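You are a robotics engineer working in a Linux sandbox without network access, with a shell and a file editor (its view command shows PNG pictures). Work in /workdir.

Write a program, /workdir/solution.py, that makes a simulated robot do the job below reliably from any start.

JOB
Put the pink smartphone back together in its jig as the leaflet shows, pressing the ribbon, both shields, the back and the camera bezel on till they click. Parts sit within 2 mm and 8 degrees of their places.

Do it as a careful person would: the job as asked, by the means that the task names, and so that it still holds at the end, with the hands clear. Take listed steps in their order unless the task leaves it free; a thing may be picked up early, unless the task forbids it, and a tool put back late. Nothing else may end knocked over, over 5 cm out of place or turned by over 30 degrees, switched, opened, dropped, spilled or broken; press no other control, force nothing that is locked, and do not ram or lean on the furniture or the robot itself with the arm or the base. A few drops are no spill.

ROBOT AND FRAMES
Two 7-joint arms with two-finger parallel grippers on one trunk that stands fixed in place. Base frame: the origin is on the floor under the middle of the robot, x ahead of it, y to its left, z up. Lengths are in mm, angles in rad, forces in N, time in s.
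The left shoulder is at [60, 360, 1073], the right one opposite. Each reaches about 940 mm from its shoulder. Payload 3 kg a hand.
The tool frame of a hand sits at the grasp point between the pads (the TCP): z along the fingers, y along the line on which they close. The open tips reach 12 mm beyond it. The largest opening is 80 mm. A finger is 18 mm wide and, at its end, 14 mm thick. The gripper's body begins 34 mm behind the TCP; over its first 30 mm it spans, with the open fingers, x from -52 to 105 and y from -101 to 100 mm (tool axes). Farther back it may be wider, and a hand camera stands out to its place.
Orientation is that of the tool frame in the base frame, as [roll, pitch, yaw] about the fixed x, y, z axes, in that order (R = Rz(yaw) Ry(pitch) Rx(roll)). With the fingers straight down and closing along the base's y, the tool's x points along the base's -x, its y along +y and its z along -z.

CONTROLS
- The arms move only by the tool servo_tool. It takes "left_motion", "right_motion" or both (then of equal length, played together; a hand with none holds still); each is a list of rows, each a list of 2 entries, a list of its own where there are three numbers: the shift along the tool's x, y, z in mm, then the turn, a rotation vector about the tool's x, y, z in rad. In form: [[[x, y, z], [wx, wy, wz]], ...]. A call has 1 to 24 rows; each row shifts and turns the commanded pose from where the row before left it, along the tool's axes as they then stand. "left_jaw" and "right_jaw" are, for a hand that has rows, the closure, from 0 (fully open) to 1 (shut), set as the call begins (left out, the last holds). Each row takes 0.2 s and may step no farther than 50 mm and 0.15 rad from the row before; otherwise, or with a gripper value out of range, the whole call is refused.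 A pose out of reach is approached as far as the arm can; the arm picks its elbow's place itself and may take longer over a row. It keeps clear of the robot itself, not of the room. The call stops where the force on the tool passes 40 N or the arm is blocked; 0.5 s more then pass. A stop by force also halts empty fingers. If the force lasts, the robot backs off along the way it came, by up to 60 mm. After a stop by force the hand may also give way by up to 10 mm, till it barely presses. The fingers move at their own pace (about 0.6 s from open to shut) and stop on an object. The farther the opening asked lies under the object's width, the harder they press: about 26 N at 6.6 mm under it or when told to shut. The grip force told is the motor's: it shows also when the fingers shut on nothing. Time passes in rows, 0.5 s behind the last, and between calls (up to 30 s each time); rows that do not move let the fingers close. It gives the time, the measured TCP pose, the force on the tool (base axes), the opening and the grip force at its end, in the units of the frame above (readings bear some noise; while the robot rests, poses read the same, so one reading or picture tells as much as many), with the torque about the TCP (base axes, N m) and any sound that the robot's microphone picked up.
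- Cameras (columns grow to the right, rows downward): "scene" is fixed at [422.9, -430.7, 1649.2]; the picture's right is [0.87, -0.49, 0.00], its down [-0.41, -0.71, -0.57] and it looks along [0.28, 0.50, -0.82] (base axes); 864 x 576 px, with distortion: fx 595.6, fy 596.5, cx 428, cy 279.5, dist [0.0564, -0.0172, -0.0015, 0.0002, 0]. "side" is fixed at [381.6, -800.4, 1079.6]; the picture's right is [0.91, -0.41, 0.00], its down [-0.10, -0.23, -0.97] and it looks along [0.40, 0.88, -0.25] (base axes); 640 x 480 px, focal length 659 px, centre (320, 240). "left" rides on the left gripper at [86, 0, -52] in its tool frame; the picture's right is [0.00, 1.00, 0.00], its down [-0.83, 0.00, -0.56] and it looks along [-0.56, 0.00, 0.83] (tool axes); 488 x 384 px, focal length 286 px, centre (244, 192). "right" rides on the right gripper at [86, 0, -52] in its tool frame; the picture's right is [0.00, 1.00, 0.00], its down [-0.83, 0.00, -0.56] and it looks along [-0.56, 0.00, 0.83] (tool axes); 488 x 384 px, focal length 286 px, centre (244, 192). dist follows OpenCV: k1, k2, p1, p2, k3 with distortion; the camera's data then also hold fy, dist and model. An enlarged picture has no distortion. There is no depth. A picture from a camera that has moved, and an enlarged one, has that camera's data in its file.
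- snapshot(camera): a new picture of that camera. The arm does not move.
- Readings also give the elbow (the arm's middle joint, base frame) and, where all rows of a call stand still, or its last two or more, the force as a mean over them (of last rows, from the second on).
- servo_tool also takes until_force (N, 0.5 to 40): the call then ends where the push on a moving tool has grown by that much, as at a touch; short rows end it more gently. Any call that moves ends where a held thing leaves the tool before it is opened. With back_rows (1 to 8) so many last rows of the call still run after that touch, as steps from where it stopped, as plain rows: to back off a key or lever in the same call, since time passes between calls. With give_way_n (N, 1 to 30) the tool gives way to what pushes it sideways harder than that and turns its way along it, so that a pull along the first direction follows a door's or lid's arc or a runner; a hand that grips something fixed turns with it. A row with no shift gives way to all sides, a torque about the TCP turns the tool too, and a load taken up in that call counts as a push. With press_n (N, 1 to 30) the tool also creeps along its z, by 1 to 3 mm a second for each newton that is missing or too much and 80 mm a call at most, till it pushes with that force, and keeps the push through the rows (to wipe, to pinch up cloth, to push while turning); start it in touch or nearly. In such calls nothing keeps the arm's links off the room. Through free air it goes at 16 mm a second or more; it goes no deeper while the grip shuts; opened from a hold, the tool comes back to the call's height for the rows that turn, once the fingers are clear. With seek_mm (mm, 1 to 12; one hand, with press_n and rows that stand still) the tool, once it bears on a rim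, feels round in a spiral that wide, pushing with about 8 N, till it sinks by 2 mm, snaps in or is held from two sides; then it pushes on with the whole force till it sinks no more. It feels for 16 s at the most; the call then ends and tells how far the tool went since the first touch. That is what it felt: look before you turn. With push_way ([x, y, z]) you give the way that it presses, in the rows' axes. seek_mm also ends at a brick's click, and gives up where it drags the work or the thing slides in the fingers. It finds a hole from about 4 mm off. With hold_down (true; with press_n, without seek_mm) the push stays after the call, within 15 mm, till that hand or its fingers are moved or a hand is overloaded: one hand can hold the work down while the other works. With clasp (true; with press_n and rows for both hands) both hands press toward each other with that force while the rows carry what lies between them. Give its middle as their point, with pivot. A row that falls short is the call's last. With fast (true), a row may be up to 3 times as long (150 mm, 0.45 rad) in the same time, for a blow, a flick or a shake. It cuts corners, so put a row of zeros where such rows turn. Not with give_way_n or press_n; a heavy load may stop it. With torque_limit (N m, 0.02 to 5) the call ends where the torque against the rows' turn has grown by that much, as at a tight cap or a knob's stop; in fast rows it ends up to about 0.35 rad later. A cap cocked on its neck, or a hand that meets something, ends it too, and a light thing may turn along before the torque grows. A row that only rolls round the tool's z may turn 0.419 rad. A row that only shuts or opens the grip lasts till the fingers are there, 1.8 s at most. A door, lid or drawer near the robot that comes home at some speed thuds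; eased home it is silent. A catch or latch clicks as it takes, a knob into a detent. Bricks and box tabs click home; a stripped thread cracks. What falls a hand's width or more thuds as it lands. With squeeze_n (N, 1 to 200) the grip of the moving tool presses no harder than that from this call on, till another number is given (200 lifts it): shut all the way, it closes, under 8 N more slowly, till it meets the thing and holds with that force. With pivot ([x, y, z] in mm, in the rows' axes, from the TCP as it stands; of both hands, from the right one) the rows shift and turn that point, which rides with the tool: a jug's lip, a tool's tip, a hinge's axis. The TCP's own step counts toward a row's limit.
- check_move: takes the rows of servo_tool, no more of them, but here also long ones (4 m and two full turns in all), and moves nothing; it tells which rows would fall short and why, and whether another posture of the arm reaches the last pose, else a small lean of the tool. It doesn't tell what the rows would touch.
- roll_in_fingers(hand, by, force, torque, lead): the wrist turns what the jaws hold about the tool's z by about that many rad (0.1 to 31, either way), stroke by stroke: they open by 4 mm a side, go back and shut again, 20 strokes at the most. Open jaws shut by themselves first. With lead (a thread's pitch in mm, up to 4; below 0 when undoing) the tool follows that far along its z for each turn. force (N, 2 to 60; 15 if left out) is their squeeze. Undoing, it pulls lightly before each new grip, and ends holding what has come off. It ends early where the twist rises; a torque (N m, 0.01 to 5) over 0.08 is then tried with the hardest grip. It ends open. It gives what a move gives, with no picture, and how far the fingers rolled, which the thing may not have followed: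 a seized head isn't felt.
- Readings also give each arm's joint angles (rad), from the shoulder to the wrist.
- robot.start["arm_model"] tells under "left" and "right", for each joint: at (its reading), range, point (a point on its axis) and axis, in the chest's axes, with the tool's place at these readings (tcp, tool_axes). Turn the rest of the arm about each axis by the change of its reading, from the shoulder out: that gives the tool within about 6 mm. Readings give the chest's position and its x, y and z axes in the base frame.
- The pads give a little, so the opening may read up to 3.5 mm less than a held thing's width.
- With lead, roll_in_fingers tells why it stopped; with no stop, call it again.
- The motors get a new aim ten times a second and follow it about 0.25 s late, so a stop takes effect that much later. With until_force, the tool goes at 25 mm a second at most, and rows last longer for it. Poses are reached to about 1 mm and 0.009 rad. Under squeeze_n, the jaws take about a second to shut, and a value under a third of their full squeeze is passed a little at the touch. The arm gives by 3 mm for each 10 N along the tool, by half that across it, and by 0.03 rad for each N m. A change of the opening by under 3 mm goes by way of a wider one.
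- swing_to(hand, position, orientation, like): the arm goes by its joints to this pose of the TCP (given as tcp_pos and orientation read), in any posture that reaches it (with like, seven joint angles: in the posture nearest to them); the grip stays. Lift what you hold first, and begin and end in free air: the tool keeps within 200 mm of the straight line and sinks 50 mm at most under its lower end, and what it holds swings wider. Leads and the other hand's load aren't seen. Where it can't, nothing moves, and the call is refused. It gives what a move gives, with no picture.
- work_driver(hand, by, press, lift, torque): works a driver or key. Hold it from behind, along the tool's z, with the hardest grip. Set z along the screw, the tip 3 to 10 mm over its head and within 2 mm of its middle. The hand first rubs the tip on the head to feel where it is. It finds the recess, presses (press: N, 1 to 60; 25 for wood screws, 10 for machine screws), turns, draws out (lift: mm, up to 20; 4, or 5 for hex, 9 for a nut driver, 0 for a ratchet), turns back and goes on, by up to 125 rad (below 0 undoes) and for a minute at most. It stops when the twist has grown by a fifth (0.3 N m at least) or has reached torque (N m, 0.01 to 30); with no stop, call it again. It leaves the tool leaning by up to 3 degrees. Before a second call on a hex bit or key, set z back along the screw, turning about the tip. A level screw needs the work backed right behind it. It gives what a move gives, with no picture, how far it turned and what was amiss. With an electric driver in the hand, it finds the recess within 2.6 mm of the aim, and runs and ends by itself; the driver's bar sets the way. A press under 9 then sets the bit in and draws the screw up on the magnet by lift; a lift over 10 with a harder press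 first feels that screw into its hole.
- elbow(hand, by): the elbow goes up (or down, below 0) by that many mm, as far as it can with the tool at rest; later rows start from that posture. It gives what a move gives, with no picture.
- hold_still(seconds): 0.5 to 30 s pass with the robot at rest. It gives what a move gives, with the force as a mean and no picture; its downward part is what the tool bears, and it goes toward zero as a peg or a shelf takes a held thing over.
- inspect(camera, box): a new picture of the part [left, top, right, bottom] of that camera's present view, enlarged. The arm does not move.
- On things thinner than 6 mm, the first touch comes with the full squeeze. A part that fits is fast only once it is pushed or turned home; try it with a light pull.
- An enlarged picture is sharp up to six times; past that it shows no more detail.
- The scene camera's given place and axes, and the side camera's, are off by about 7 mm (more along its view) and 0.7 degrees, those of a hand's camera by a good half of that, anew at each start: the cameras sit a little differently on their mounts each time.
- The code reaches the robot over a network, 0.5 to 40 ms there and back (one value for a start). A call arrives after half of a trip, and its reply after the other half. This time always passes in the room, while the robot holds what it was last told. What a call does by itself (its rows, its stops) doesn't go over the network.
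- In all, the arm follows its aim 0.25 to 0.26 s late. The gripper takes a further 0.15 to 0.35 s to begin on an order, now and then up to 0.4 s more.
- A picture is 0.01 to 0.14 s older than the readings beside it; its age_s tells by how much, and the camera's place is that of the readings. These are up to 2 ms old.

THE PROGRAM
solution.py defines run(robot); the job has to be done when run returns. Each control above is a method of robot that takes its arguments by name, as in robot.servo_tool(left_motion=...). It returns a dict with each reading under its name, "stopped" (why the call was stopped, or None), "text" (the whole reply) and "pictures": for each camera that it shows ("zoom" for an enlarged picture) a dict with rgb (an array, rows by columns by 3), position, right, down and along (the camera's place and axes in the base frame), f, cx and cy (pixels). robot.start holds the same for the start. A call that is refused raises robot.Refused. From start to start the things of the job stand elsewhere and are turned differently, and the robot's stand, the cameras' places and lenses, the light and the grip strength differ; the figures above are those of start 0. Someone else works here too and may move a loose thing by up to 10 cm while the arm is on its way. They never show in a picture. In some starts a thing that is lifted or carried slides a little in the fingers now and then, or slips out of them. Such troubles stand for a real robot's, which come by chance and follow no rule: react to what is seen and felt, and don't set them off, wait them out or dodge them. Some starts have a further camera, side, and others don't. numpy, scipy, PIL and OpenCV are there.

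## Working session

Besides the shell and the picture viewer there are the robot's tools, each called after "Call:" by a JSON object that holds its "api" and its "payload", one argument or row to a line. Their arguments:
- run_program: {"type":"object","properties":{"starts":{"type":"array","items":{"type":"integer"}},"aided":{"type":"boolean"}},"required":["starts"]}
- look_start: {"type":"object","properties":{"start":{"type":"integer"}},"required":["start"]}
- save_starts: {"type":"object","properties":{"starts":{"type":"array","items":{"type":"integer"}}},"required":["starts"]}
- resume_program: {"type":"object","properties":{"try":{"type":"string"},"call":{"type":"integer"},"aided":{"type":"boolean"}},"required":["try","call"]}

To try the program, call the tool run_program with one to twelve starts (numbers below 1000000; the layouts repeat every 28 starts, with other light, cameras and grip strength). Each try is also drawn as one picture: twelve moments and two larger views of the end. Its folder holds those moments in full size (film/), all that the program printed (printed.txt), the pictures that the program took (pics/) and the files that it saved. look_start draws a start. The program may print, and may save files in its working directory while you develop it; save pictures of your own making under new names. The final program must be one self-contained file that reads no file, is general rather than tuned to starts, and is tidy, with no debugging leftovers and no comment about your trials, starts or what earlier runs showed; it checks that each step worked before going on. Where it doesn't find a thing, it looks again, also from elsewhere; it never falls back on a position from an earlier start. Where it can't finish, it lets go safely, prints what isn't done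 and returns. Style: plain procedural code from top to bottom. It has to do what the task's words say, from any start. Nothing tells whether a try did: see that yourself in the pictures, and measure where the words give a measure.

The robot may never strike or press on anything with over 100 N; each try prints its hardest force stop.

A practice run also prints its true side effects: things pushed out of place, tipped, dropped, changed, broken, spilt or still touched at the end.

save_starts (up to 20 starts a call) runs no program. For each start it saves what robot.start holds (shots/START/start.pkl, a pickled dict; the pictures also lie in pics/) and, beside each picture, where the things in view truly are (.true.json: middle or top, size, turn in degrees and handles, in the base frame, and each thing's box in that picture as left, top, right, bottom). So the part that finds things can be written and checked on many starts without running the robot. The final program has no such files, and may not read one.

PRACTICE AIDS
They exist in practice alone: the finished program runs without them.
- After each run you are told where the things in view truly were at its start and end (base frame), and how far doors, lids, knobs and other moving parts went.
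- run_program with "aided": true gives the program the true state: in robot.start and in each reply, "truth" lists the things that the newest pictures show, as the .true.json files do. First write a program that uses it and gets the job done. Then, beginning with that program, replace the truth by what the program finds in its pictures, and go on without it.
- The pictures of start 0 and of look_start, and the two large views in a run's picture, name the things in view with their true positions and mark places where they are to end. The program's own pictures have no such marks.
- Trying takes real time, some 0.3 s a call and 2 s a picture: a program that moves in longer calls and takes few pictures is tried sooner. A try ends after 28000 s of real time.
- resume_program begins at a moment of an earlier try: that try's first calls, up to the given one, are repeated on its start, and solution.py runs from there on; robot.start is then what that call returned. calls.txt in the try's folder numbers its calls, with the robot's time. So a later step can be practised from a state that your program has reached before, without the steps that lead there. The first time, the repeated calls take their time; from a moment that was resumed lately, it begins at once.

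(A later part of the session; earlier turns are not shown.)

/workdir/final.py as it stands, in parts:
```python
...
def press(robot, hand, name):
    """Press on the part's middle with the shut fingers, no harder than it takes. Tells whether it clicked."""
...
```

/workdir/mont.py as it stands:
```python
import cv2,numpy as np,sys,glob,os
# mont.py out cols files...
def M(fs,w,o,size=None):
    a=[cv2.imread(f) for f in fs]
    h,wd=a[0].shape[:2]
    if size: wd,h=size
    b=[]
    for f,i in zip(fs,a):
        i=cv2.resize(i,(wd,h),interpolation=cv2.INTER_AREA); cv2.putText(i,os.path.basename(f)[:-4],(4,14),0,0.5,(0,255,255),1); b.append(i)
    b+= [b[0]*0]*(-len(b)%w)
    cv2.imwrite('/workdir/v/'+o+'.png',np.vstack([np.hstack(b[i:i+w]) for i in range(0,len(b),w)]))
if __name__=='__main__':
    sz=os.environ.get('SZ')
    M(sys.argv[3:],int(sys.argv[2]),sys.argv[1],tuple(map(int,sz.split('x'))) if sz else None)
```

Call:
{"api": "run_program", "payload": {
  "starts": [2,3,4,10,11,13,15,16,17,19,21,23]
}}

```text
start 2: the program ran to its end; ended at 777 s after 545 calls; force stops 0; side effects: none; picture: runs/044_start2/film.png
truly, at the start (base frame, mm): blue logic board middle [828.0, 347.0, 754.0], turned -125.0 degrees; green socket board middle [792.0, 295.0, 754.0], turned -125.0 degrees; loudspeaker module middle [761.0, 251.0, 755.0], turned -125.0 degrees; large silver camera middle [781.0, 388.0, 756.0], turned -125.0 degrees; gold wide camera middle [748.0, 340.0, 756.0], turned -125.0 degrees; small black camera middle [715.0, 293.0, 755.0], turned -125.0 degrees; red earpiece middle [735.0, 420.0, 755.0], turned -125.0 degrees; coin motor middle [702.0, 372.0, 755.0], turned -125.0 degrees; silver flat battery middle [853.0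, -203.0, 755.0], turned -105.0 degrees; orange ribbon strip middle [820.0, -273.0, 753.0], turned -105.0 degrees; steel upper shield middle [762.0, -179.0, 755.0], turned -105.0 degrees; black lower shield middle [705.0, -230.0, 755.0], turned -105.0 degrees; pink back shell middle [765.0, -346.0, 756.0], turned -105.0 degrees; camera bezel middle [669.0, 325.0, 754.0], turned -125.0 degrees; teal sorting board middle [777.0, -264.0, 748.0], turned -105.0 degrees; pink phone chassis middle [765.0, 80.0, 757.0], turned -90.0 degrees
truly, at the end (base frame, mm): blue logic board middle [800.0, 72.0, 758.0], turned -90.0 degrees; green socket board middle [707.0, 82.0, 758.0], turned -90.0 degrees; loudspeaker module middle [707.0, 60.0, 759.0], turned -90.0 degrees; large silver camera middle [819.0, 101.0, 760.0], turned -90.0 degrees; gold wide camera middle [804.0, 101.0, 760.0], turned -90.0 degrees; red earpiece middle [823.0, 80.0, 759.0], turned -90.0 degrees; coin motor middle [707.0, 103.0, 759.0], turned -90.0 degrees; silver flat battery middle [750.0, 80.0, 759.0], turned -90.0 degrees; orange ribbon strip middle [750.0, 80.0, 761.0], turned -90.0 degrees; steel upper shield middle [806.0, 73.0, 761.0], turned -90.0 degrees; black lower shield middle [707.0, 80.0, 761.0], turned -90.0 degrees; pink back shell middle [762.0, 80.0, 761.0], turned -90.0 degrees; camera bezel middle [812.0, 102.0, 764.0], turned -90.0 degrees; white sorting board middle [748.0, 340.0, 746.0], turned -125.0 degrees; teal sorting board middle [777.0, -264.0, 748.0], turned -105.0 degrees
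The phone is together.
calls 545 pics 144

start 3: the program ran to its end; ended at 846 s after 623 calls; force stops 0; side effects: none; picture: runs/044_start3/film.png
truly, at the start (base frame, mm): blue logic board middle [851.0, 279.0, 754.0], turned -116.0 degrees; green socket board middle [822.0, 222.0, 754.0], turned -116.0 degrees; loudspeaker module middle [799.0, 173.0, 755.0], turned -116.0 degrees; large silver camera middle [798.0, 312.0, 756.0], turned -116.0 degrees; gold wide camera middle [772.0, 260.0, 756.0], turned -116.0 degrees; small black camera middle [747.0, 208.0, 755.0], turned -116.0 degrees; red earpiece middle [748.0, 337.0, 755.0], turned -116.0 degrees; coin motor middle [722.0, 285.0, 755.0], turned -116.0 degrees; silver flat battery middle [821.0, -233.0, 755.0], turned -109.0 degrees; orange ribbon strip middle [783.0, -300.0, 753.0], turned -109.0 degrees; steel upper shield middle [732.0, -203.0, 755.0], turned -109.0 degrees; black lower shield middle [672.0, -250.0, 755.0], turned -109.0 degrees; pink back shell middle [724.0, -369.0, 756.0], turned -109.0 degrees; camera bezel middle [696.0, 233.0, 754.0], turned -116.0 degrees; teal sorting board middle [741.0, -288.0, 748.0], turned -109.0 degrees; pink phone chassis middle [765.0, 30.0, 757.0], turned -90.0 degrees
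truly, at the end (base frame, mm): blue logic board middle [799.0, 23.0, 758.0], turned -90.0 degrees; green socket board middle [706.0, 33.0, 758.0], turned -89.0 degrees; loudspeaker module middle [707.0, 11.0, 759.0], turned -90.0 degrees; large silver camera middle [819.0, 52.0, 760.0], turned -90.0 degrees; gold wide camera middle [804.0, 52.0, 760.0], turned -90.0 degrees; red earpiece middle [822.0, 30.0, 759.0], turned -90.0 degrees; coin motor middle [706.0, 54.0, 759.0], turned -92.0 degrees; silver flat battery middle [750.0, 31.0, 759.0], turned -90.0 degrees; orange ribbon strip middle [750.0, 31.0, 761.0], turned -89.0 degrees; steel upper shield middle [806.0, 23.0, 761.0], turned -90.0 degrees; black lower shield middle [706.0, 31.0, 761.0], turned -90.0 degrees; pink back shell middle [762.0, 31.0, 761.0], turned -90.0 degrees; camera bezel middle [812.0, 52.0, 764.0], turned -90.0 degrees; teal sorting board middle [741.0, -288.0, 748.0], turned -109.0 degrees; white sorting board middle [772.0, 260.0, 746.0], turned -116.0 degrees
The phone is together.
calls 623 pics 156 gold c:nudge earpie:nudge coin m:nudge batter:nudge

start 4: the program ran to its end; ended at 845 s after 643 calls; force stops 0; side effects: none; picture: runs/044_start4/film.png
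truly, at the start (base frame, mm): blue logic board middle [814.0, 425.0, 754.0], turned -101.0 degrees; green socket board middle [802.0, 362.0, 754.0], turned -101.0 degrees; loudspeaker module middle [792.0, 309.0, 755.0], turned -101.0 degrees; large silver camera middle [755.0, 443.0, 756.0], turned -101.0 degrees; gold wide camera middle [744.0, 386.0, 756.0], turned -101.0 degrees; red earpiece middle [700.0, 453.0, 755.0], turned -101.0 degrees; coin motor middle [689.0, 396.0, 755.0], turned -101.0 degrees; silver flat battery middle [788.0, -113.0, 755.0], turned -87.0 degrees; orange ribbon strip middle [779.0, -190.0, 753.0], turned -87.0 degrees; steel upper shield middle [695.0, -118.0, 755.0], turned -87.0 degrees; black lower shield middle [656.0, -185.0, 755.0], turned -87.0 degrees; pink back shell middle [750.0, -276.0, 756.0], turned -87.0 degrees; camera bezel middle [678.0, 339.0, 754.0], turned -101.0 degrees; white sorting board middle [744.0, 386.0, 746.0], turned -101.0 degrees; teal sorting board middle [735.0, -194.0, 748.0], turned -87.0 degrees; pink phone chassis middle [765.0, 80.0, 757.0], turned -90.0 degrees
truly, at the end (base frame, mm): blue logic board middle [801.0, 73.0, 758.0], turned -91.0 degrees; green socket board middle [708.0, 83.0, 758.0], turned -91.0 degrees; loudspeaker module middle [708.0, 62.0, 759.0], turned -91.0 degrees; large silver camera middle [821.0, 101.0, 760.0], turned -91.0 degrees; gold wide camera middle [806.0, 101.0, 760.0], turned -91.0 degrees; red earpiece middle [824.0, 79.0, 759.0], turned -91.0 degrees; coin motor middle [708.0, 104.0, 759.0], turned -90.0 degrees; silver flat battery middle [751.0, 82.0, 759.0], turned -91.0 degrees; orange ribbon strip middle [751.0, 81.0, 761.0], turned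 -91.0 degrees; steel upper shield middle [807.0, 73.0, 761.0], turned -91.0 degrees; black lower shield middle [708.0, 82.0, 761.0], turned -91.0 degrees; pink back shell middle [764.0, 81.0, 761.0], turned -91.0 degrees; camera bezel middle [814.0, 101.0, 764.0], turned -92.0 degrees; white sorting board middle [744.0, 386.0, 746.0], turned -101.0 degrees; teal sorting board middle [735.0, -194.0, 748.0], turned -87.0 degrees
The phone is together.
calls 643 pics 144

start 10: the program ran to its end; ended at 878 s after 646 calls; force stops 0; side effects: none; picture: runs/044_start10/film.png
truly, at the start (base frame, mm): blue logic board middle [847.0, 361.0, 754.0], turned -95.0 degrees; green socket board middle [842.0, 298.0, 754.0], turned -95.0 degrees; loudspeaker module middle [837.0, 244.0, 755.0], turned -95.0 degrees; large silver camera middle [785.0, 372.0, 756.0], turned -95.0 degrees; gold wide camera middle [781.0, 314.0, 756.0], turned -95.0 degrees; red earpiece middle [730.0, 377.0, 755.0], turned -95.0 degrees; silver flat battery middle [766.0, -251.0, 755.0], turned -88.0 degrees; orange ribbon strip middle [754.0, -328.0, 753.0], turned -88.0 degrees; steel upper shield middle [672.0, -254.0, 755.0], turned -88.0 degrees; black lower shield middle [632.0, -319.0, 755.0], turned -88.0 degrees; pink back shell middle [722.0, -413.0, 756.0], turned -88.0 degrees; camera bezel middle [720.0, 261.0, 754.0], turned -95.0 degrees; teal sorting board middle [710.0, -331.0, 748.0], turned -88.0 degrees; pink phone chassis middle [765.0, -20.0, 757.0], turned -90.0 degrees; aluminium phone jig middle [765.0, -20.0, 749.0], turned -90.0 degrees; white sorting board middle [781.0, 314.0, 746.0], turned -95.0 degrees
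truly, at the end (base frame, mm): blue logic board middle [803.0, -30.0, 758.0], turned -91.0 degrees; green socket board middle [709.0, -19.0, 758.0], turned -91.0 degrees; loudspeaker module middle [710.0, -41.0, 759.0], turned -91.0 degrees; large silver camera middle [823.0, -1.0, 760.0], turned -91.0 degrees; gold wide camera middle [808.0, -1.0, 760.0], turned -91.0 degrees; red earpiece middle [826.0, -23.0, 759.0], turned -91.0 degrees; silver flat battery middle [753.0, -22.0, 759.0], turned -91.0 degrees; orange ribbon strip middle [753.0, -21.0, 761.0], turned -91.0 degrees; steel upper shield middle [809.0, -30.0, 761.0], turned -91.0 degrees; black lower shield middle [710.0, -21.0, 761.0], turned -91.0 degrees; pink back shell middle [766.0, -21.0, 761.0], turned -91.0 degrees; camera bezel middle [816.0, -1.0, 764.0], turned -92.0 degrees; teal sorting board middle [710.0, -331.0, 748.0], turned -88.0 degrees; white sorting board middle [781.0, 314.0, 746.0], turned -95.0 degrees
The phone is together.
calls 646 pics 156 loudsp:find

start 11: the program ran to its end; ended at 1160 s after 784 calls; force stops 0; side effects: none; picture: runs/044_start11/film.png
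truly, at the start (base frame, mm): blue logic board middle [789.0, 426.0, 754.0], turned -62.0 degrees; green socket board middle [819.0, 370.0, 754.0], turned -62.0 degrees; loudspeaker module middle [844.0, 322.0, 755.0], turned -62.0 degrees; large silver camera middle [731.0, 402.0, 756.0], turned -62.0 degrees; gold wide camera middle [758.0, 351.0, 756.0], turned -62.0 degrees; red earpiece middle [682.0, 376.0, 755.0], turned -62.0 degrees; coin motor middle [709.0, 325.0, 755.0], turned -62.0 degrees; silver flat battery middle [754.0, -155.0, 755.0], turned -89.0 degrees; orange ribbon strip middle [741.0, -231.0, 753.0], turned -89.0 degrees; steel upper shield middle [660.0, -156.0, 755.0], turned -89.0 degrees; black lower shield middle [619.0, -221.0, 755.0], turned -89.0 degrees; pink back shell middle [708.0, -316.0, 756.0], turned -89.0 degrees; camera bezel middle [736.0, 274.0, 754.0], turned -62.0 degrees; white sorting board middle [758.0, 351.0, 746.0], turned -62.0 degrees
truly, at the end (base frame, mm): blue logic board middle [795.0, 22.0, 758.0], turned -90.0 degrees; green socket board middle [702.0, 32.0, 758.0], turned -90.0 degrees; loudspeaker module middle [703.0, 10.0, 759.0], turned -90.0 degrees; large silver camera middle [815.0, 50.0, 760.0], turned -90.0 degrees; gold wide camera middle [800.0, 50.0, 760.0], turned -90.0 degrees; small black camera middle [818.0, 10.0, 759.0], turned -90.0 degrees; red earpiece middle [818.0, 29.0, 759.0], turned -90.0 degrees; coin motor middle [702.0, 52.0, 759.0], turned -101.0 degrees; silver flat battery middle [746.0, 30.0, 759.0], turned -90.0 degrees; orange ribbon strip middle [745.0, 30.0, 761.0], turned -84.0 degrees; steel upper shield middle [660.0, -156.0, 755.0], turned -89.0 degrees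; black lower shield middle [619.0, -221.0, 755.0], turned -89.0 degrees; pink back shell middle [708.0, -316.0, 756.0], turned -89.0 degrees; camera bezel middle [736.0, 274.0, 754.0], turned -62.0 degrees; teal sorting board middle [697.0, -234.0, 748.0], turned -89.0 degrees; white sorting board middle [758.0, 351.0, 746.0], turned -62.0 degrees
Stopped: the ribbon will not go into its place
Not fitted: ribbon, lower shield, upper shield, back, bezel
calls 784 pics 200 ribbon:nudge ribbon:nudge ribbon:nudge ribbon:find ribbon:stopped in row 3 (right h ribbon:nudge ribbon:nudge ribbon:nudge ribbon:find ribbon:nudge ribbon:nudge ribbon:nudge ribbon:find ribbon:nudge ribbon:nudge ribbon:nudge ribbon:find ribbon:stopped in row 1 (right h ribbon:nudge ribbon:nudge ribbon:nudge ribbon:find ribbon:stopped in row 3 (right h ribbon:nudge ribbon:nudge ribbon:nudge ribbon:

start 13: the program ran to its end; ended at 937 s after 673 calls; force stops 0; side effects: none; picture: runs/044_start13/film.png
truly, at the start (base frame, mm): blue logic board middle [823.0, 236.0, 754.0], turned -112.0 degrees; green socket board middle [799.0, 177.0, 754.0], turned -112.0 degrees; loudspeaker module middle [778.0, 127.0, 755.0], turned -112.0 degrees; large silver camera middle [768.0, 265.0, 756.0], turned -112.0 degrees; gold wide camera middle [746.0, 211.0, 756.0], turned -112.0 degrees; small black camera middle [724.0, 158.0, 755.0], turned -112.0 degrees; red earpiece middle [716.0, 286.0, 755.0], turned -112.0 degrees; coin motor middle [694.0, 233.0, 755.0], turned -112.0 degrees; silver flat battery middle [847.0, -174.0, 755.0], turned -99.0 degrees; orange ribbon strip middle [822.0, -247.0, 753.0], turned -99.0 degrees; steel upper shield middle [754.0, -160.0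, 755.0], turned -99.0 degrees; black lower shield middle [703.0, -217.0, 755.0], turned -99.0 degrees; pink back shell middle [776.0, -325.0, 756.0], turned -99.0 degrees; camera bezel middle [672.0, 179.0, 754.0], turned -112.0 degrees; white sorting board middle [746.0, 211.0, 746.0], turned -112.0 degrees; teal sorting board middle [778.0, -243.0, 748.0], turned -99.0 degrees
truly, at the end (base frame, mm): blue logic board middle [802.0, -29.0, 758.0], turned -90.0 degrees; green socket board middle [709.0, -20.0, 758.0], turned -90.0 degrees; loudspeaker module middle [709.0, -42.0, 759.0], turned -90.0 degrees; large silver camera middle [821.0, 0.0, 760.0], turned -90.0 degrees; gold wide camera middle [806.0, 0.0, 760.0], turned -90.0 degrees; small black camera middle [824.0, -41.0, 759.0], turned -90.0 degrees; red earpiece middle [825.0, -22.0, 759.0], turned -90.0 degrees; coin motor middle [708.0, 1.0, 759.0], turned -88.0 degrees; silver flat battery middle [752.0, -22.0, 759.0], turned -90.0 degrees; orange ribbon strip middle [752.0, -21.0, 761.0], turned -90.0 degrees; steel upper shield middle [808.0, -29.0, 761.0], turned -89.0 degrees; black lower shield middle [709.0, -22.0, 761.0], turned -90.0 degrees; pink back shell middle [765.0, -21.0, 761.0], turned -89.0 degrees; camera bezel middle [814.0, 0.0, 764.0], turned -90.0 degrees; white sorting board middle [746.0, 211.0, 746.0], turned -112.0 degrees; teal sorting board middle [778.0, -243.0, 748.0], turned -99.0 degrees
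The phone is together.
calls 673 pics 152 upper :stopped in row 7 (right h upper :find bezel:snap, pop

start 15: the program ran to its end; ended at 835 s after 590 calls; force stops 0; side effects: none; picture: runs/044_start15/film.png
truly, at the start (base frame, mm): blue logic board middle [868.0, 321.0, 754.0], turned -101.0 degrees; green socket board middle [856.0, 258.0, 754.0], turned -101.0 degrees; loudspeaker module middle [845.0, 205.0, 755.0], turned -101.0 degrees; large silver camera middle [808.0, 338.0, 756.0], turned -101.0 degrees; gold wide camera middle [797.0, 281.0, 756.0], turned -101.0 degrees; small black camera middle [786.0, 224.0, 755.0], turned -101.0 degrees; red earpiece middle [753.0, 349.0, 755.0], turned -101.0 degrees; coin motor middle [742.0, 292.0, 755.0], turned -101.0 degrees; silver flat battery middle [861.0, -292.0, 755.0], turned -96.0 degrees; orange ribbon strip middle [839.0, -366.0, 753.0], turned -96.0 degrees; steel upper shield middle [768.0, -281.0, 755.0], turned -96.0 degrees; black lower shield middle [719.0, -340.0, 755.0], turned -96.0 degrees; pink back shell middle [795.0, -445.0, 756.0], turned -96.0 degrees; camera bezel middle [731.0, 235.0, 754.0], turned -101.0 degrees; pink phone chassis middle [765.0, -20.0, 757.0], turned -90.0 degrees; aluminium phone jig middle [765.0, -20.0, 749.0], turned -90.0 degrees
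truly, at the end (base frame, mm): blue logic board middle [803.0, -27.0, 758.0], turned -90.0 degrees; green socket board middle [710.0, -17.0, 758.0], turned -90.0 degrees; loudspeaker module middle [710.0, -39.0, 759.0], turned -90.0 degrees; large silver camera middle [823.0, 2.0, 760.0], turned -90.0 degrees; gold wide camera middle [808.0, 2.0, 760.0], turned -90.0 degrees; red earpiece middle [826.0, -20.0, 759.0], turned -90.0 degrees; coin motor middle [710.0, 4.0, 759.0], turned -91.0 degrees; silver flat battery middle [754.0, -18.0, 759.0], turned -90.0 degrees; orange ribbon strip middle [753.0, -18.0, 761.0], turned -90.0 degrees; steel upper shield middle [809.0, -26.0, 761.0], turned -90.0 degrees; black lower shield middle [710.0, -18.0, 761.0], turned -90.0 degrees; pink back shell middle [766.0, -18.0, 761.0], turned -90.0 degrees; camera bezel middle [816.0, 2.0, 764.0], turned -91.0 degrees; teal sorting board middle [795.0, -363.0, 748.0], turned -96.0 degrees; white sorting board middle [797.0, 281.0, 746.0], turned -101.0 degrees
The phone is together.
calls 590 pics 147

start 16: the program ran to its end; ended at 766 s after 545 calls; force stops 0; side effects: none; picture: runs/044_start16/film.png
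truly, at the start (base frame, mm): blue logic board middle [804.0, 318.0, 754.0], turned -91.0 degrees; green socket board middle [803.0, 254.0, 754.0], turned -91.0 degrees; loudspeaker module middle [802.0, 200.0, 755.0], turned -91.0 degrees; large silver camera middle [742.0, 325.0, 756.0], turned -91.0 degrees; gold wide camera middle [741.0, 267.0, 756.0], turned -91.0 degrees; small black camera middle [740.0, 209.0, 755.0], turned -91.0 degrees; red earpiece middle [686.0, 326.0, 755.0], turned -91.0 degrees; coin motor middle [685.0, 268.0, 755.0], turned -91.0 degrees; silver flat battery middle [854.0, -214.0, 755.0], turned -113.0 degrees; orange ribbon strip middle [811.0, -279.0, 753.0], turned -113.0 degrees; steel upper shield middle [767.0, -178.0, 755.0], turned -113.0 degrees; black lower shield middle [704.0, -220.0, 755.0], turned -113.0 degrees; pink back shell middle [747.0, -343.0, 756.0], turned -113.0 degrees; camera bezel middle [684.0, 210.0, 754.0], turned -91.0 degrees; white sorting board middle [741.0, 267.0, 746.0], turned -91.0 degrees; teal sorting board middle [770.0, -264.0, 748.0], turned -113.0 degrees
truly, at the end (base frame, mm): blue logic board middle [802.0, 20.0, 758.0], turned -91.0 degrees; green socket board middle [710.0, 31.0, 758.0], turned -91.0 degrees; loudspeaker module middle [710.0, 8.0, 759.0], turned -91.0 degrees; large silver camera middle [822.0, 48.0, 760.0], turned -91.0 degrees; gold wide camera middle [807.0, 48.0, 760.0], turned -91.0 degrees; small black camera middle [825.0, 8.0, 759.0], turned -91.0 degrees; red earpiece middle [826.0, 26.0, 759.0], turned -91.0 degrees; coin motor middle [710.0, 51.0, 759.0], turned -67.0 degrees; silver flat battery middle [753.0, 28.0, 759.0], turned -91.0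 degrees; orange ribbon strip middle [753.0, 28.0, 761.0], turned -91.0 degrees; steel upper shield middle [809.0, 20.0, 761.0], turned -91.0 degrees; black lower shield middle [710.0, 28.0, 761.0], turned -90.0 degrees; pink back shell middle [765.0, 28.0, 761.0], turned -91.0 degrees; camera bezel middle [816.0, 48.0, 764.0], turned -91.0 degrees; white sorting board middle [741.0, 267.0, 746.0], turned -91.0 degrees; teal sorting board middle [770.0, -264.0, 748.0], turned -113.0 degrees
The phone is together.
calls 545 pics 141 gold c:nudge coin m:stopped in row 2 (left ha

start 17: the program ran to its end; ended at 1376 s after 973 calls; force stops 0; side effects: none; picture: runs/044_start17/film.png
truly, at the start (base frame, mm): blue logic board middle [795.0, 317.0, 754.0], turned -94.0 degrees; green socket board middle [791.0, 254.0, 754.0], turned -94.0 degrees; loudspeaker module middle [787.0, 200.0, 755.0], turned -94.0 degrees; large silver camera middle [734.0, 328.0, 756.0], turned -94.0 degrees; gold wide camera middle [730.0, 270.0, 756.0], turned -94.0 degrees; small black camera middle [726.0, 212.0, 755.0], turned -94.0 degrees; red earpiece middle [678.0, 332.0, 755.0], turned -94.0 degrees; coin motor middle [674.0, 274.0, 755.0], turned -94.0 degrees; silver flat battery middle [820.0, -132.0, 755.0], turned -69.0 degrees; orange ribbon strip middle [834.0, -208.0, 753.0], turned -69.0 degrees; steel upper shield middle [732.0, -165.0, 755.0], turned -69.0 degrees; black lower shield middle [715.0, -240.0, 755.0], turned -69.0 degrees; pink back shell middle [832.0, -298.0, 756.0], turned -69.0 degrees; camera bezel middle [670.0, 216.0, 754.0], turned -94.0 degrees; teal sorting board middle [793.0, -225.0, 748.0], turned -69.0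 degrees; pink phone chassis middle [815.0, 30.0, 757.0], turned -90.0 degrees
truly, at the end (base frame, mm): blue logic board middle [848.0, 25.0, 758.0], turned -90.0 degrees; green socket board middle [755.0, 34.0, 758.0], turned -89.0 degrees; loudspeaker module middle [756.0, 12.0, 759.0], turned -90.0 degrees; large silver camera middle [868.0, 51.0, 763.0], turned -89.0 degrees; gold wide camera middle [853.0, 53.0, 760.0], turned -90.0 degrees; red earpiece middle [845.0, 28.0, 763.0], turned -67.0 degrees; coin motor middle [755.0, 55.0, 759.0], turned -92.0 degrees; silver flat battery middle [799.0, 32.0, 759.0], turned -90.0 degrees; orange ribbon strip middle [799.0, 32.0, 761.0], turned -90.0 degrees; steel upper shield middle [854.0, 26.0, 765.0], turned -90.0 degrees; black lower shield middle [755.0, 32.0, 761.0], turned -90.0 degrees; pink back shell middle [832.0, -298.0, 756.0], turned -69.0 degrees; camera bezel middle [670.0, 216.0, 754.0], turned -94.0 degrees; white sorting board middle [730.0, 270.0, 746.0], turned -94.0 degrees; teal sorting board middle [793.0, -225.0, 748.0], turned -69.0 degrees
Stopped: the upper shield will not go into its place
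Not fitted: upper shield, back, bezel
calls 973 pics 216 earpie:nudge upper :nudge upper :nudge upper :find upper :nudge upper :nudge upper :find upper :nudge upper :nudge upper :find upper :nudge upper :nudge upper :find upper :nudge upper :nudge upper :find upper :nudge upper :nudge upper :find upper :nudge upper :nudge upper :find upper :nudge upper :find upper :nudge upper :nudge

start 19: the program ran to its end; ended at 676 s after 466 calls; force stops 0; side effects: none; picture: runs/044_start19/film.png
truly, at the start (base frame, mm): blue logic board middle [835.0, 371.0, 754.0], turned -113.0 degrees; green socket board middle [810.0, 312.0, 754.0], turned -113.0 degrees; loudspeaker module middle [789.0, 262.0, 755.0], turned -113.0 degrees; large silver camera middle [781.0, 401.0, 756.0], turned -113.0 degrees; gold wide camera middle [758.0, 347.0, 756.0], turned -113.0 degrees; small black camera middle [735.0, 294.0, 755.0], turned -113.0 degrees; red earpiece middle [729.0, 423.0, 755.0], turned -113.0 degrees; coin motor middle [706.0, 369.0, 755.0], turned -113.0 degrees; silver flat battery middle [808.0, -73.0, 755.0], turned -93.0 degrees; orange ribbon strip middle [790.0, -148.0, 753.0], turned -93.0 degrees; steel upper shield middle [715.0, -68.0, 755.0], turned -93.0 degrees; black lower shield middle [669.0, -129.0, 755.0], turned -93.0 degrees; pink back shell middle [751.0, -230.0, 756.0], turned -93.0 degrees; camera bezel middle [683.0, 316.0, 754.0], turned -113.0 degrees; white sorting board middle [758.0, 347.0, 746.0], turned -113.0 degrees
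truly, at the end (base frame, mm): blue logic board middle [802.0, 75.0, 758.0], turned -90.0 degrees; green socket board middle [709.0, 85.0, 758.0], turned -90.0 degrees; loudspeaker module middle [710.0, 62.0, 759.0], turned -90.0 degrees; large silver camera middle [822.0, 103.0, 760.0], turned -90.0 degrees; gold wide camera middle [807.0, 103.0, 760.0], turned -90.0 degrees; red earpiece middle [825.0, 81.0, 759.0], turned -90.0 degrees; coin motor middle [709.0, 105.0, 759.0], turned -101.0 degrees; silver flat battery middle [753.0, 82.0, 759.0], turned -90.0 degrees; orange ribbon strip middle [753.0, 83.0, 761.0], turned -90.0 degrees; steel upper shield middle [809.0, 75.0, 761.0], turned -90.0 degrees; black lower shield middle [709.0, 83.0, 761.0], turned -90.0 degrees; pink back shell middle [765.0, 83.0, 761.0], turned -90.0 degrees; camera bezel middle [815.0, 104.0, 764.0], turned -90.0 degrees; white sorting board middle [758.0, 347.0, 746.0], turned -113.0 degrees; teal sorting board middle [746.0, -148.0, 748.0], turned -93.0 degrees
The phone is together.
calls 466 pics 137

start 21: the program ran to its end; ended at 740 s after 536 calls; force stops 0; side effects: none; picture: runs/044_start21/film.png
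truly, at the start (base frame, mm): blue logic board middle [796.0, 315.0, 754.0], turned -100.0 degrees; green socket board middle [784.0, 252.0, 754.0], turned -100.0 degrees; loudspeaker module middle [774.0, 199.0, 755.0], turned -100.0 degrees; large silver camera middle [736.0, 332.0, 756.0], turned -100.0 degrees; gold wide camera middle [725.0, 275.0, 756.0], turned -100.0 degrees; small black camera middle [715.0, 218.0, 755.0], turned -100.0 degrees; red earpiece middle [681.0, 343.0, 755.0], turned -100.0 degrees; coin motor middle [670.0, 285.0, 755.0], turned -100.0 degrees; silver flat battery middle [741.0, -202.0, 755.0], turned -86.0 degrees; orange ribbon strip middle [733.0, -279.0, 753.0], turned -86.0 degrees; steel upper shield middle [647.0, -209.0, 755.0], turned -86.0 degrees; black lower shield middle [610.0, -276.0, 755.0], turned -86.0 degrees; pink back shell middle [705.0, -365.0, 756.0], turned -86.0 degrees; camera bezel middle [660.0, 228.0, 754.0], turned -100.0 degrees; teal sorting board middle [689.0, -284.0, 748.0], turned -86.0 degrees; pink phone chassis middle [765.0, 30.0, 757.0], turned -90.0 degrees
truly, at the end (base frame, mm): blue logic board middle [799.0, 21.0, 758.0], turned -91.0 degrees; green socket board middle [706.0, 32.0, 758.0], turned -91.0 degrees; loudspeaker module middle [706.0, 10.0, 759.0], turned -91.0 degrees; large silver camera middle [819.0, 49.0, 760.0], turned -91.0 degrees; gold wide camera middle [804.0, 50.0, 760.0], turned -91.0 degrees; red earpiece middle [822.0, 28.0, 759.0], turned -91.0 degrees; silver flat battery middle [749.0, 29.0, 759.0], turned -91.0 degrees; orange ribbon strip middle [749.0, 30.0, 761.0], turned -91.0 degrees; steel upper shield middle [805.0, 21.0, 761.0], turned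 -91.0 degrees; black lower shield middle [706.0, 30.0, 761.0], turned -91.0 degrees; pink back shell middle [762.0, 29.0, 761.0], turned -91.0 degrees; camera bezel middle [812.0, 50.0, 764.0], turned -91.0 degrees; teal sorting board middle [689.0, -284.0, 748.0], turned -86.0 degrees; white sorting board middle [725.0, 275.0, 746.0], turned -100.0 degrees
The phone is together.
calls 536 pics 140

start 23: the program ran to its end; ended at 834 s after 592 calls; force stops 0; side effects: none; picture: runs/044_start23/film.png
truly, at the start (base frame, mm): blue logic board middle [807.0, 366.0, 754.0], turned -110.0 degrees; green socket board middle [785.0, 306.0, 754.0], turned -110.0 degrees; loudspeaker module middle [766.0, 256.0, 755.0], turned -110.0 degrees; large silver camera middle [751.0, 393.0, 756.0], turned -110.0 degrees; gold wide camera middle [731.0, 339.0, 756.0], turned -110.0 degrees; small black camera middle [711.0, 285.0, 755.0], turned -110.0 degrees; red earpiece middle [698.0, 413.0, 755.0], turned -110.0 degrees; coin motor middle [678.0, 358.0, 755.0], turned -110.0 degrees; silver flat battery middle [735.0, -130.0, 755.0], turned -70.0 degrees; orange ribbon strip middle [748.0, -206.0, 753.0], turned -70.0 degrees; steel upper shield middle [647.0, -162.0, 755.0], turned -70.0 degrees; black lower shield middle [629.0, -237.0, 755.0], turned -70.0 degrees; pink back shell middle [745.0, -296.0, 756.0], turned -70.0 degrees; camera bezel middle [658.0, 304.0, 754.0], turned -110.0 degrees; teal sorting board middle [707.0, -223.0, 748.0], turned -70.0 degrees; white sorting board middle [731.0, 339.0, 746.0], turned -110.0 degrees
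truly, at the end (base frame, mm): blue logic board middle [804.0, 70.0, 758.0], turned -90.0 degrees; green socket board middle [712.0, 80.0, 758.0], turned -91.0 degrees; loudspeaker module middle [712.0, 58.0, 759.0], turned -90.0 degrees; large silver camera middle [824.0, 98.0, 760.0], turned -90.0 degrees; gold wide camera middle [809.0, 98.0, 760.0], turned -90.0 degrees; red earpiece middle [828.0, 76.0, 759.0], turned -90.0 degrees; coin motor middle [712.0, 101.0, 759.0], turned -102.0 degrees; silver flat battery middle [755.0, 78.0, 759.0], turned -90.0 degrees; orange ribbon strip middle [755.0, 78.0, 761.0], turned -90.0 degrees; steel upper shield middle [811.0, 70.0, 761.0], turned -90.0 degrees; black lower shield middle [712.0, 78.0, 761.0], turned -91.0 degrees; pink back shell middle [767.0, 78.0, 761.0], turned -90.0 degrees; camera bezel middle [817.0, 99.0, 764.0], turned -91.0 degrees; white sorting board middle [731.0, 339.0, 746.0], turned -110.0 degrees; teal sorting board middle [707.0, -223.0, 748.0], turned -70.0 degrees
The phone is together.
calls 592 pics 149 socket:find
```

```bash
cd /workdir; sed -n '/== silver/,/== black/p' runs/044_start17/log.txt | cut -c1-170 | grep -v "measure\|recognise\|sight_phone"; SZ=366x288 python3 mont.py a 4 $(ls runs/044_start17/n*silver*.jpg | tail -3) $(ls runs/044_start17/n*earpie*.jpg | tail -7) $(ls runs/044_start17/n*blackc*.jpg | tail -2)
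```

```text
 194 c137  == silver camera
 198 c139 .. examine None
 203 c144 .. examine (<733.9 327.7 753.0 y-1.9> 12 0.88)
 207 c148 .. settle 3 [-0.37 -0.11 0.44 | 0.1 0.2 -0.2] 
 212 c151 . grasp [0.22 -0.04 1.36 | 0.0 0.0 -0.0] w 11.30 9.20 0.86
 217 c155 .. sight_held n043  at [-1.59 2.06 8.50 | -0.0 -0.0 0.1] 0.81
 221 c159 .. settle 4 [-0.23 -0.19 0.12 | 0.0 -0.0 0.1] 
 221 c160 .. sight_held n044  at [-0.18 -0.17 3.81 | -0.0 -0.0 0.0] 0.84
 225 c162 . deliver True
 229 c166 .. inspect_place [-0.20 0.05 0.32 | 2.5 -0.6 0.1]
 229 c166 . seat True
 229 c166  fit None
 229 c166  == earpiece
 235 c171 .. examine (<678.0 331.7 753.0 y-4.0> 14 1.00)
 239 c174 .. settle 2 [0.51 -0.39 -0.28 | -0.2 0.1 0.1] 
 244 c177 . grasp [-0.43 -0.02 -0.33 | 0.0 -0.1 0.0] w 13.40 6.60 1.00
 249 c181 .. sight_held n051  at [-2.24 1.03 10.82 | -0.1 -0.2 0.0] 1.00
 263 c195 .. settle 14 [0.16 0.05 0.31 | -0.1 -0.2 0.0] 
 263 c196 .. sight_held n052  at [0.08 0.07 5.41 | -0.1 -0.2 -0.0] 1.00
 267 c198 . deliver True
 271 c202 .. inspect_place [0.75 -0.19 0.75 | 0.8 -5.5 3.1]
 285 c213 ... settle 9 [-0.54 -0.22 -0.41 | -0.2 -0.1 -0.2] 
 287 c214 ... !  stopped in row 7 (left hand): the force on the tool changed by as much as was asked; the c <758.1 29.2 774.7 y3.2 t14.5> w 0.00 F (0.70 0.70 -0.20) 
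 290 c216 .. nudge None
 294 c220 .. inspect_place [0.63 -0.34 -1.36 | -0.1 -19.0 0.1]
 294 c220 . seat True
 294 c220  fit None
 294 c220  == black camera
```

View /workdir/v/a.png

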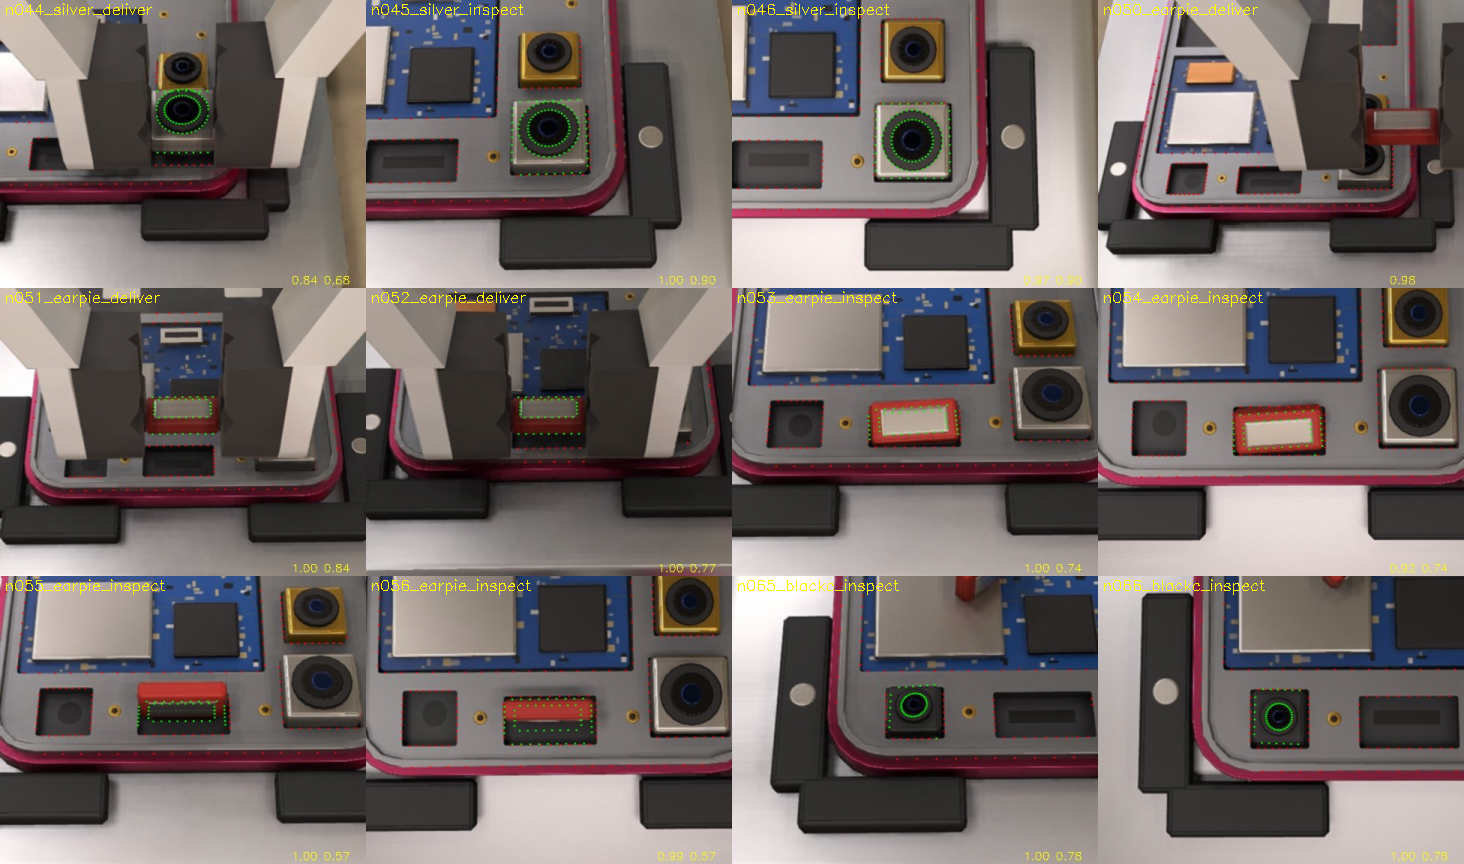

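```bash
cd /workdir && sed -n '/== battery/,$p' runs/044_start11/log.txt | cut -c1-150 | grep -v "measure\|recognise\|sight_phone\|settle" | sed -n '5,32p'; SZ=366x288 python3 mont.py a 4 $(ls runs/044_start11/n*ribbon*.jpg | sed -n '3,14p')
```

```text
 453 c336 .. sight_held n095 (SLID [-0.29 -0.04 -2.83 | 0.0 0.2 0.0]) at [-0.10 0.04 0.24 | 0.0 0.2 0.0] 0.77
 459 c343 .. sight_held n096  at [-0.14 -0.11 2.80 | 0.1 0.2 0.1] 0.99
 463 c345 . deliver True
 466 c349 .. inspect_place [0.03 0.27 0.09 | -0.2 -0.2 0.1]
 466 c349 . seat True
 466 c349  fit None
 466 c349  == ribbon
 473 c354 .. examine (<740.9 -231.5 752.7 y0.7> 10 1.00)
 483 c361 . grasp [-0.53 -0.39 0.16 | -0.0 0.4 0.1] w 8.90 23.90 0.92
 488 c365 .. sight_held n103  at [0.56 0.24 6.60 | -0.1 0.1 -0.5] 0.91
 492 c370 .. sight_held n104  at [0.06 -0.16 2.78 | -0.1 0.1 0.0] 0.86
 505 c383 .. sight_held n105  at [0.03 0.04 2.75 | -0.1 0.1 0.1] 0.86
 508 c387 .. sight_held n106  at [-0.07 0.16 2.42 | -0.1 0.1 0.1] 0.96
 511 c389 . deliver True
 515 c393 .. inspect_place [0.05 0.28 1.18 | -2.7 0.1 5.8]
 525 c397 ... ! snap stopped in row 6 (right hand): the force on the tool changed by as much as was asked; the  <636.0 32.0 777.0 y5.8 t14.3> w 0.10 F
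 529 c399 .. nudge None
 533 c403 .. inspect_place [0.08 -0.05 -0.02 | -3.2 0.0 5.7]
 544 c408 ... !  stopped in row 5 (right hand): the force on the tool changed by as much as was asked; the  <635.6 31.3 776.4 y5.7 t14.3> w 0.20 F (0.
 547 c410 .. nudge None
 551 c414 .. inspect_place [0.08 -0.03 -0.00 | -3.4 0.0 5.7]
 559 c417 ... !  stopped in row 3 (right hand): the force on the tool changed by as much as was asked; the  <634.7 31.2 776.6 y5.5 t14.3> w 0.30 F (-0
 563 c419 .. nudge None
 566 c423 .. inspect_place [0.08 -0.03 -0.04 | -2.7 0.1 5.7]
 566 c423 . seat False
 573 c428 .. examine (<629.7 30.5 761.1 y5.6 t1.7> 10 0.94)
 576 c430 .. !  stopped in row 3 (right hand): the force on the tool changed by as much as was asked; the  <633.1 30.9 775.8 y6.1 t14.2> w 17.50 F (0.
 579 c433 .. !  stopped in row 3 (right hand): the held thing left the tool; the commanded pose is now the <633.1 30.6 780.1 y6.1 t14.2> w 7.40 F (1.0
```

View /workdir/v/a.png

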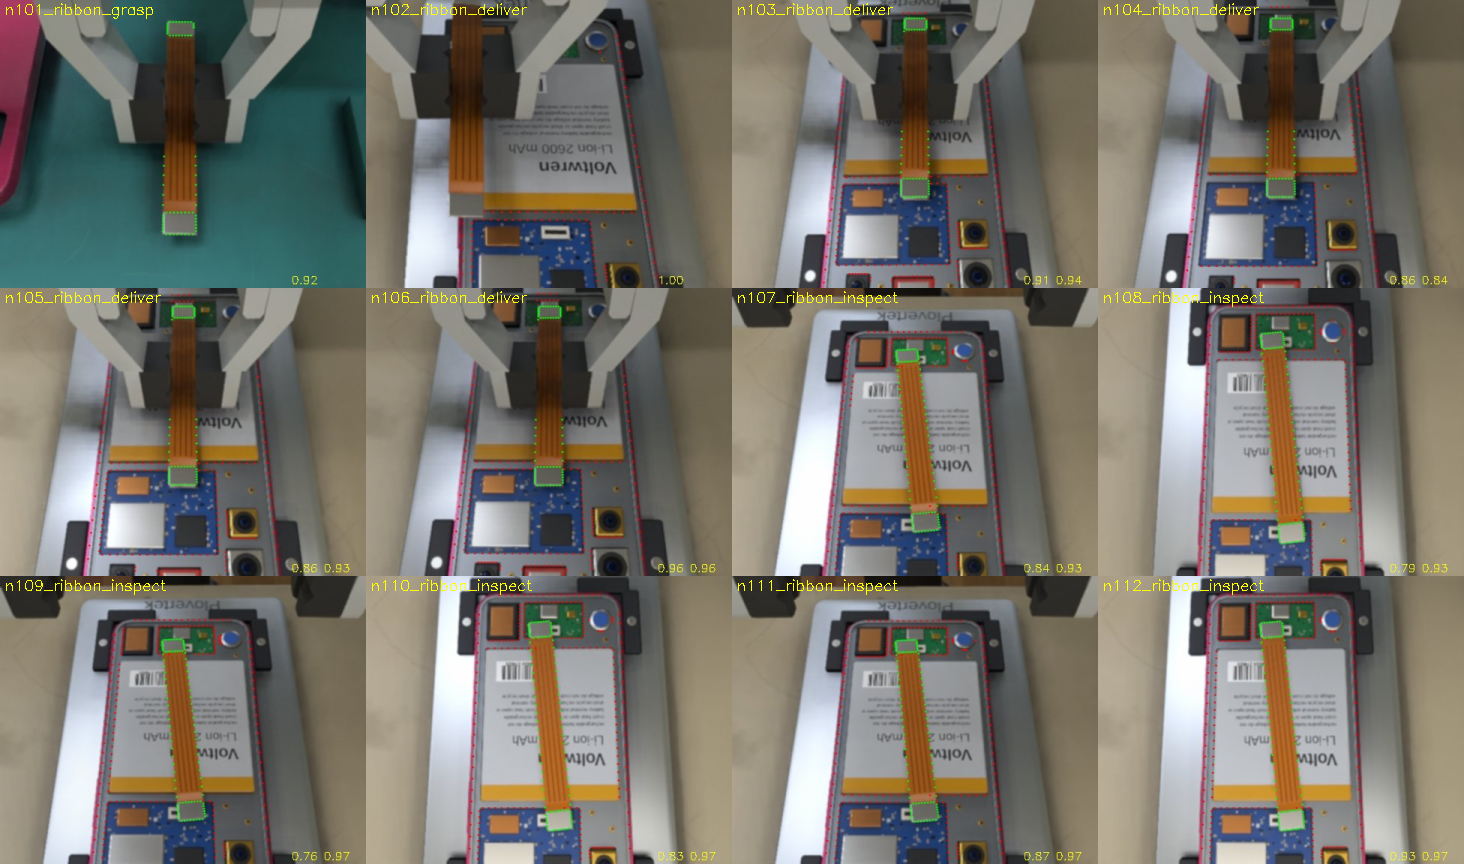

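```bash
cd /workdir && cat > stats.py <<'EOF'
import re, glob, sys, numpy as np, collections
np.set_printoptions(precision=2, suppress=True, linewidth=200)
num = lambda s: [float(x) for x in re.findall(r'-?\d+\.\d+', s)]
R = collections.defaultdict(list); press = collections.defaultdict(list)
for pat in sys.argv[1:]:
  for f in sorted(glob.glob(f'runs/{pat}*/log.txt')):
    part = None; rec = None; n = 0
    for l in open(f):
        if ' == ' in l: part = l.split('== ')[1].strip(); n = 0
        elif ' grasp [' in l: rec = dict(run=f[5:-8], F=num(l.split(' w ')[1])[1], g=num(l.split('grasp')[1])[:6]); n += 1
        elif 'sight_held' in l and rec: rec['at'] = num(l.split(' at ')[1])[:6]
        elif ' measure ' in l: share = num(l)[-1]
        elif 'inspect_place [' in l and rec and 'at' in rec:
            rec['e'] = num(l.split('inspect_place')[1]); rec['share'] = share
            if n == 1: R[part].append(rec)
            rec = None
        elif '! snap' in l: press[part].append(l.split(')')[-1].strip() + ('p' if 'pop' in l else ''))
for p, rs in R.items():
    E = np.array([r['e'] for r in rs]); A = np.array([r['at'] for r in rs]); F = np.array([r['F'] for r in rs]); S = np.array([r['share'] for r in rs])
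    print('%-13s n%d rel z %.1f(%.1f..%.1f) F>15:%d share %.2f/%.2f  med' % (p, len(rs), np.median(A[:, 2]), A[:, 2].min(), A[:, 2].max(), (F > 15).sum(), S.min(), np.median(S)), np.median(E, 0), 'mad', 1.5 * np.median(abs(E - np.median(E, 0)), 0), ' '.join(press[p]))
    for r in rs:
        e = np.array(r['e'])
        if (e[2] > .45 and not press[p]) or np.hypot(*e[:2]) > .7 or abs(e[5]) > (1.5 if press[p] else 4): print('     ', r['run'], 'F', r['F'], 'at', np.array(r['at'])[[0, 1, 2, 5]], '->', e, r['share'])
EOF
python3 stats.py 036 044
```

```text
logic board   n16 rel z 4.0(2.7..5.0) F>15:0 share 0.85/0.89  med [ 0.01 -0.06  0.01 -0.05  0.15  0.05] mad [0.22 0.26 0.05 0.15 0.22 0.23] 
gold camera   n16 rel z 2.7(2.2..3.5) F>15:12 share 0.59/0.86  med [ 0.1   0.33  0.15  2.45  0.45 -1.35] mad [0.17 0.22 0.04 3.23 0.98 0.6 ] 
      044_start16 F 23.6 at [ 0.05  0.11  2.77 -0.2 ] -> [ 0.14  1.32  1.13 14.7   0.6  -1.2 ] 0.78
      044_start3 F 14.2 at [-0.21  0.02  2.66  0.2 ] -> [  0.34  -2.04   1.27 -14.9   -1.1   -1.7 ] 0.89
silver camera n16 rel z 3.0(2.2..3.8) F>15:1 share 0.81/0.86  med [ 0.09  0.06  0.16  1.7  -0.35 -0.6 ] mad [0.16 0.09 0.04 1.05 0.45 0.75] 
earpiece      n16 rel z 5.4(4.5..6.5) F>15:0 share 0.74/0.84  med [-0.1  -0.07  0.17 -0.85  1.05  0.65] mad [0.28 0.41 0.19 1.28 2.1  1.05] 
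      044_start17 F 6.6 at [ 0.08  0.07  5.41 -0.  ] -> [ 0.75 -0.19  0.75  0.8  -5.5   3.1 ] 0.74
      044_start3 F 6.9 at [-0.13  0.05  4.66 -0.2 ] -> [-0.8   1.41  2.27 -0.1  -2.4  -3.5 ] 0.96
black camera  n16 rel z 3.0(2.5..4.6) F>15:8 share 0.67/0.74  med [-0.14  0.45  0.08  3.65  0.2  -0.95] mad [0.1  0.21 0.04 4.88 1.5  2.78] 
      044_start17 F 16.6 at [ 0.03 -0.22  2.71  0.  ] -> [-0.38  0.62  0.04 10.4   1.1  -1.7 ] 0.78
      044_start2 F 9.8 at [-0.02 -0.08  3.14  0.2 ] -> [ 0.09 -0.1   0.06 -0.4   0.2  12.  ] 0.71
socket board  n16 rel z 4.1(3.4..4.6) F>15:0 share 0.82/0.88  med [0.14 0.07 0.12 0.   0.2  0.2 ] mad [0.18 0.21 0.05 0.15 0.23 0.3 ] 
      036_start0 F 6.4 at [-0.09 -0.06  3.58 -0.2 ] -> [-0.12 -0.2   0.75 -1.2   7.2   0.8 ] 0.87
      036_start5 F 10.4 at [-0.23 -0.27  4.3   0.  ] -> [-0.2  -0.37  0.69 -0.5   6.5   0.2 ] 0.9
loudspeaker   n15 rel z 3.0(2.4..4.0) F>15:0 share 0.50/0.77  med [ 0.16 -0.23  0.25  0.4  -0.1   0.1 ] mad [0.17 0.11 0.09 1.35 0.3  0.3 ] 
coin motor    n15 rel z 2.9(2.3..7.8) F>15:7 share 0.89/0.96  med [ 0.18  0.05 -0.08 -0.8   0.1   0.  ] mad [0.18 0.09 0.04 0.45 0.45 0.  ] 
      036_start0 F 15.8 at [0.12 0.12 2.42 0.1 ] -> [ 0.33  1.21  1.03 13.4  -0.5  -0.  ] 0.99
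      044_start3 F 4.3 at [ 0.01  0.02  2.8  -0.2 ] -> [  1.23   0.14   1.05  -0.8  -13.1    0.  ] 0.97
battery       n14 rel z 2.9(2.2..4.3) F>15:0 share 0.84/0.94  med [-0.21 -0.09  0.11 -0.3  -0.2   0.1 ] mad [0.35 0.22 0.08 0.15 0.15 0.15] 
      044_start3 F 7.7 at [ 0.26 -0.2   3.17  0.2 ] -> [ 0.77 -0.08  1.05 -0.2  -1.8   0.2 ] 0.97
ribbon        n16 rel z 2.3(1.9..2.7) F>15:13 share 0.93/0.98  med [ 0.06  0.06  1.2  -1.6   0.2   0.  ] mad [0.2  0.14 0.11 0.83 0.15 0.23]     4  4 4 4 4 4 4 4 4 4 4
      044_start11 F 23.9 at [-0.07  0.16  2.42  0.1 ] -> [ 0.05  0.28  1.18 -2.7   0.1   5.8 ] 0.93
lower shield  n15 rel z 2.2(1.8..2.9) F>15:0 share 0.81/0.88  med [ 0.36  0.03  1.66  0.4  -0.1  -0.3 ] mad [0.12 0.15 0.3  0.15 0.45 0.15]     4 4 4 4 4  4 4 4 4 4
upper shield  n14 rel z 3.6(2.7..4.4) F>15:0 share 0.98/1.00  med [ 0.06  0.08  1.48  0.2   0.   -0.1 ] mad [0.19 0.14 0.09 0.15 0.15 0.15]     4 4 4 4 4 4 4 4 4 4
back          n14 rel z 2.2(1.9..2.9) F>15:0 share 0.84/0.96  med [ 0.09 -0.04  0.58  0.6   0.1  -0.1 ] mad [0.31 0.14 0.18 0.38 0.22 0.15]     4 4 4 4 4 4 4 4 4 4
      044_start19 F 10.2 at [-0.23  0.07  2.82  0.1 ] -> [ 0.08 -0.82  0.5  -0.1   0.1  -0.2 ] 0.98
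      044_start3 F 7.5 at [ 0.23 -0.29  2.88  0.1 ] -> [-1.08 -0.03  0.4   0.8   0.1   0.1 ] 1.0
bezel         n14 rel z 2.3(1.8..2.9) F>15:0 share 0.85/0.96  med [ 0.19  0.14  1.15  1.05 -0.3  -0.2 ] mad [0.12 0.09 0.06 1.05 0.15 0.38] p  p p p 3 3p 4 3 3 3 3 3 3 3 3
```

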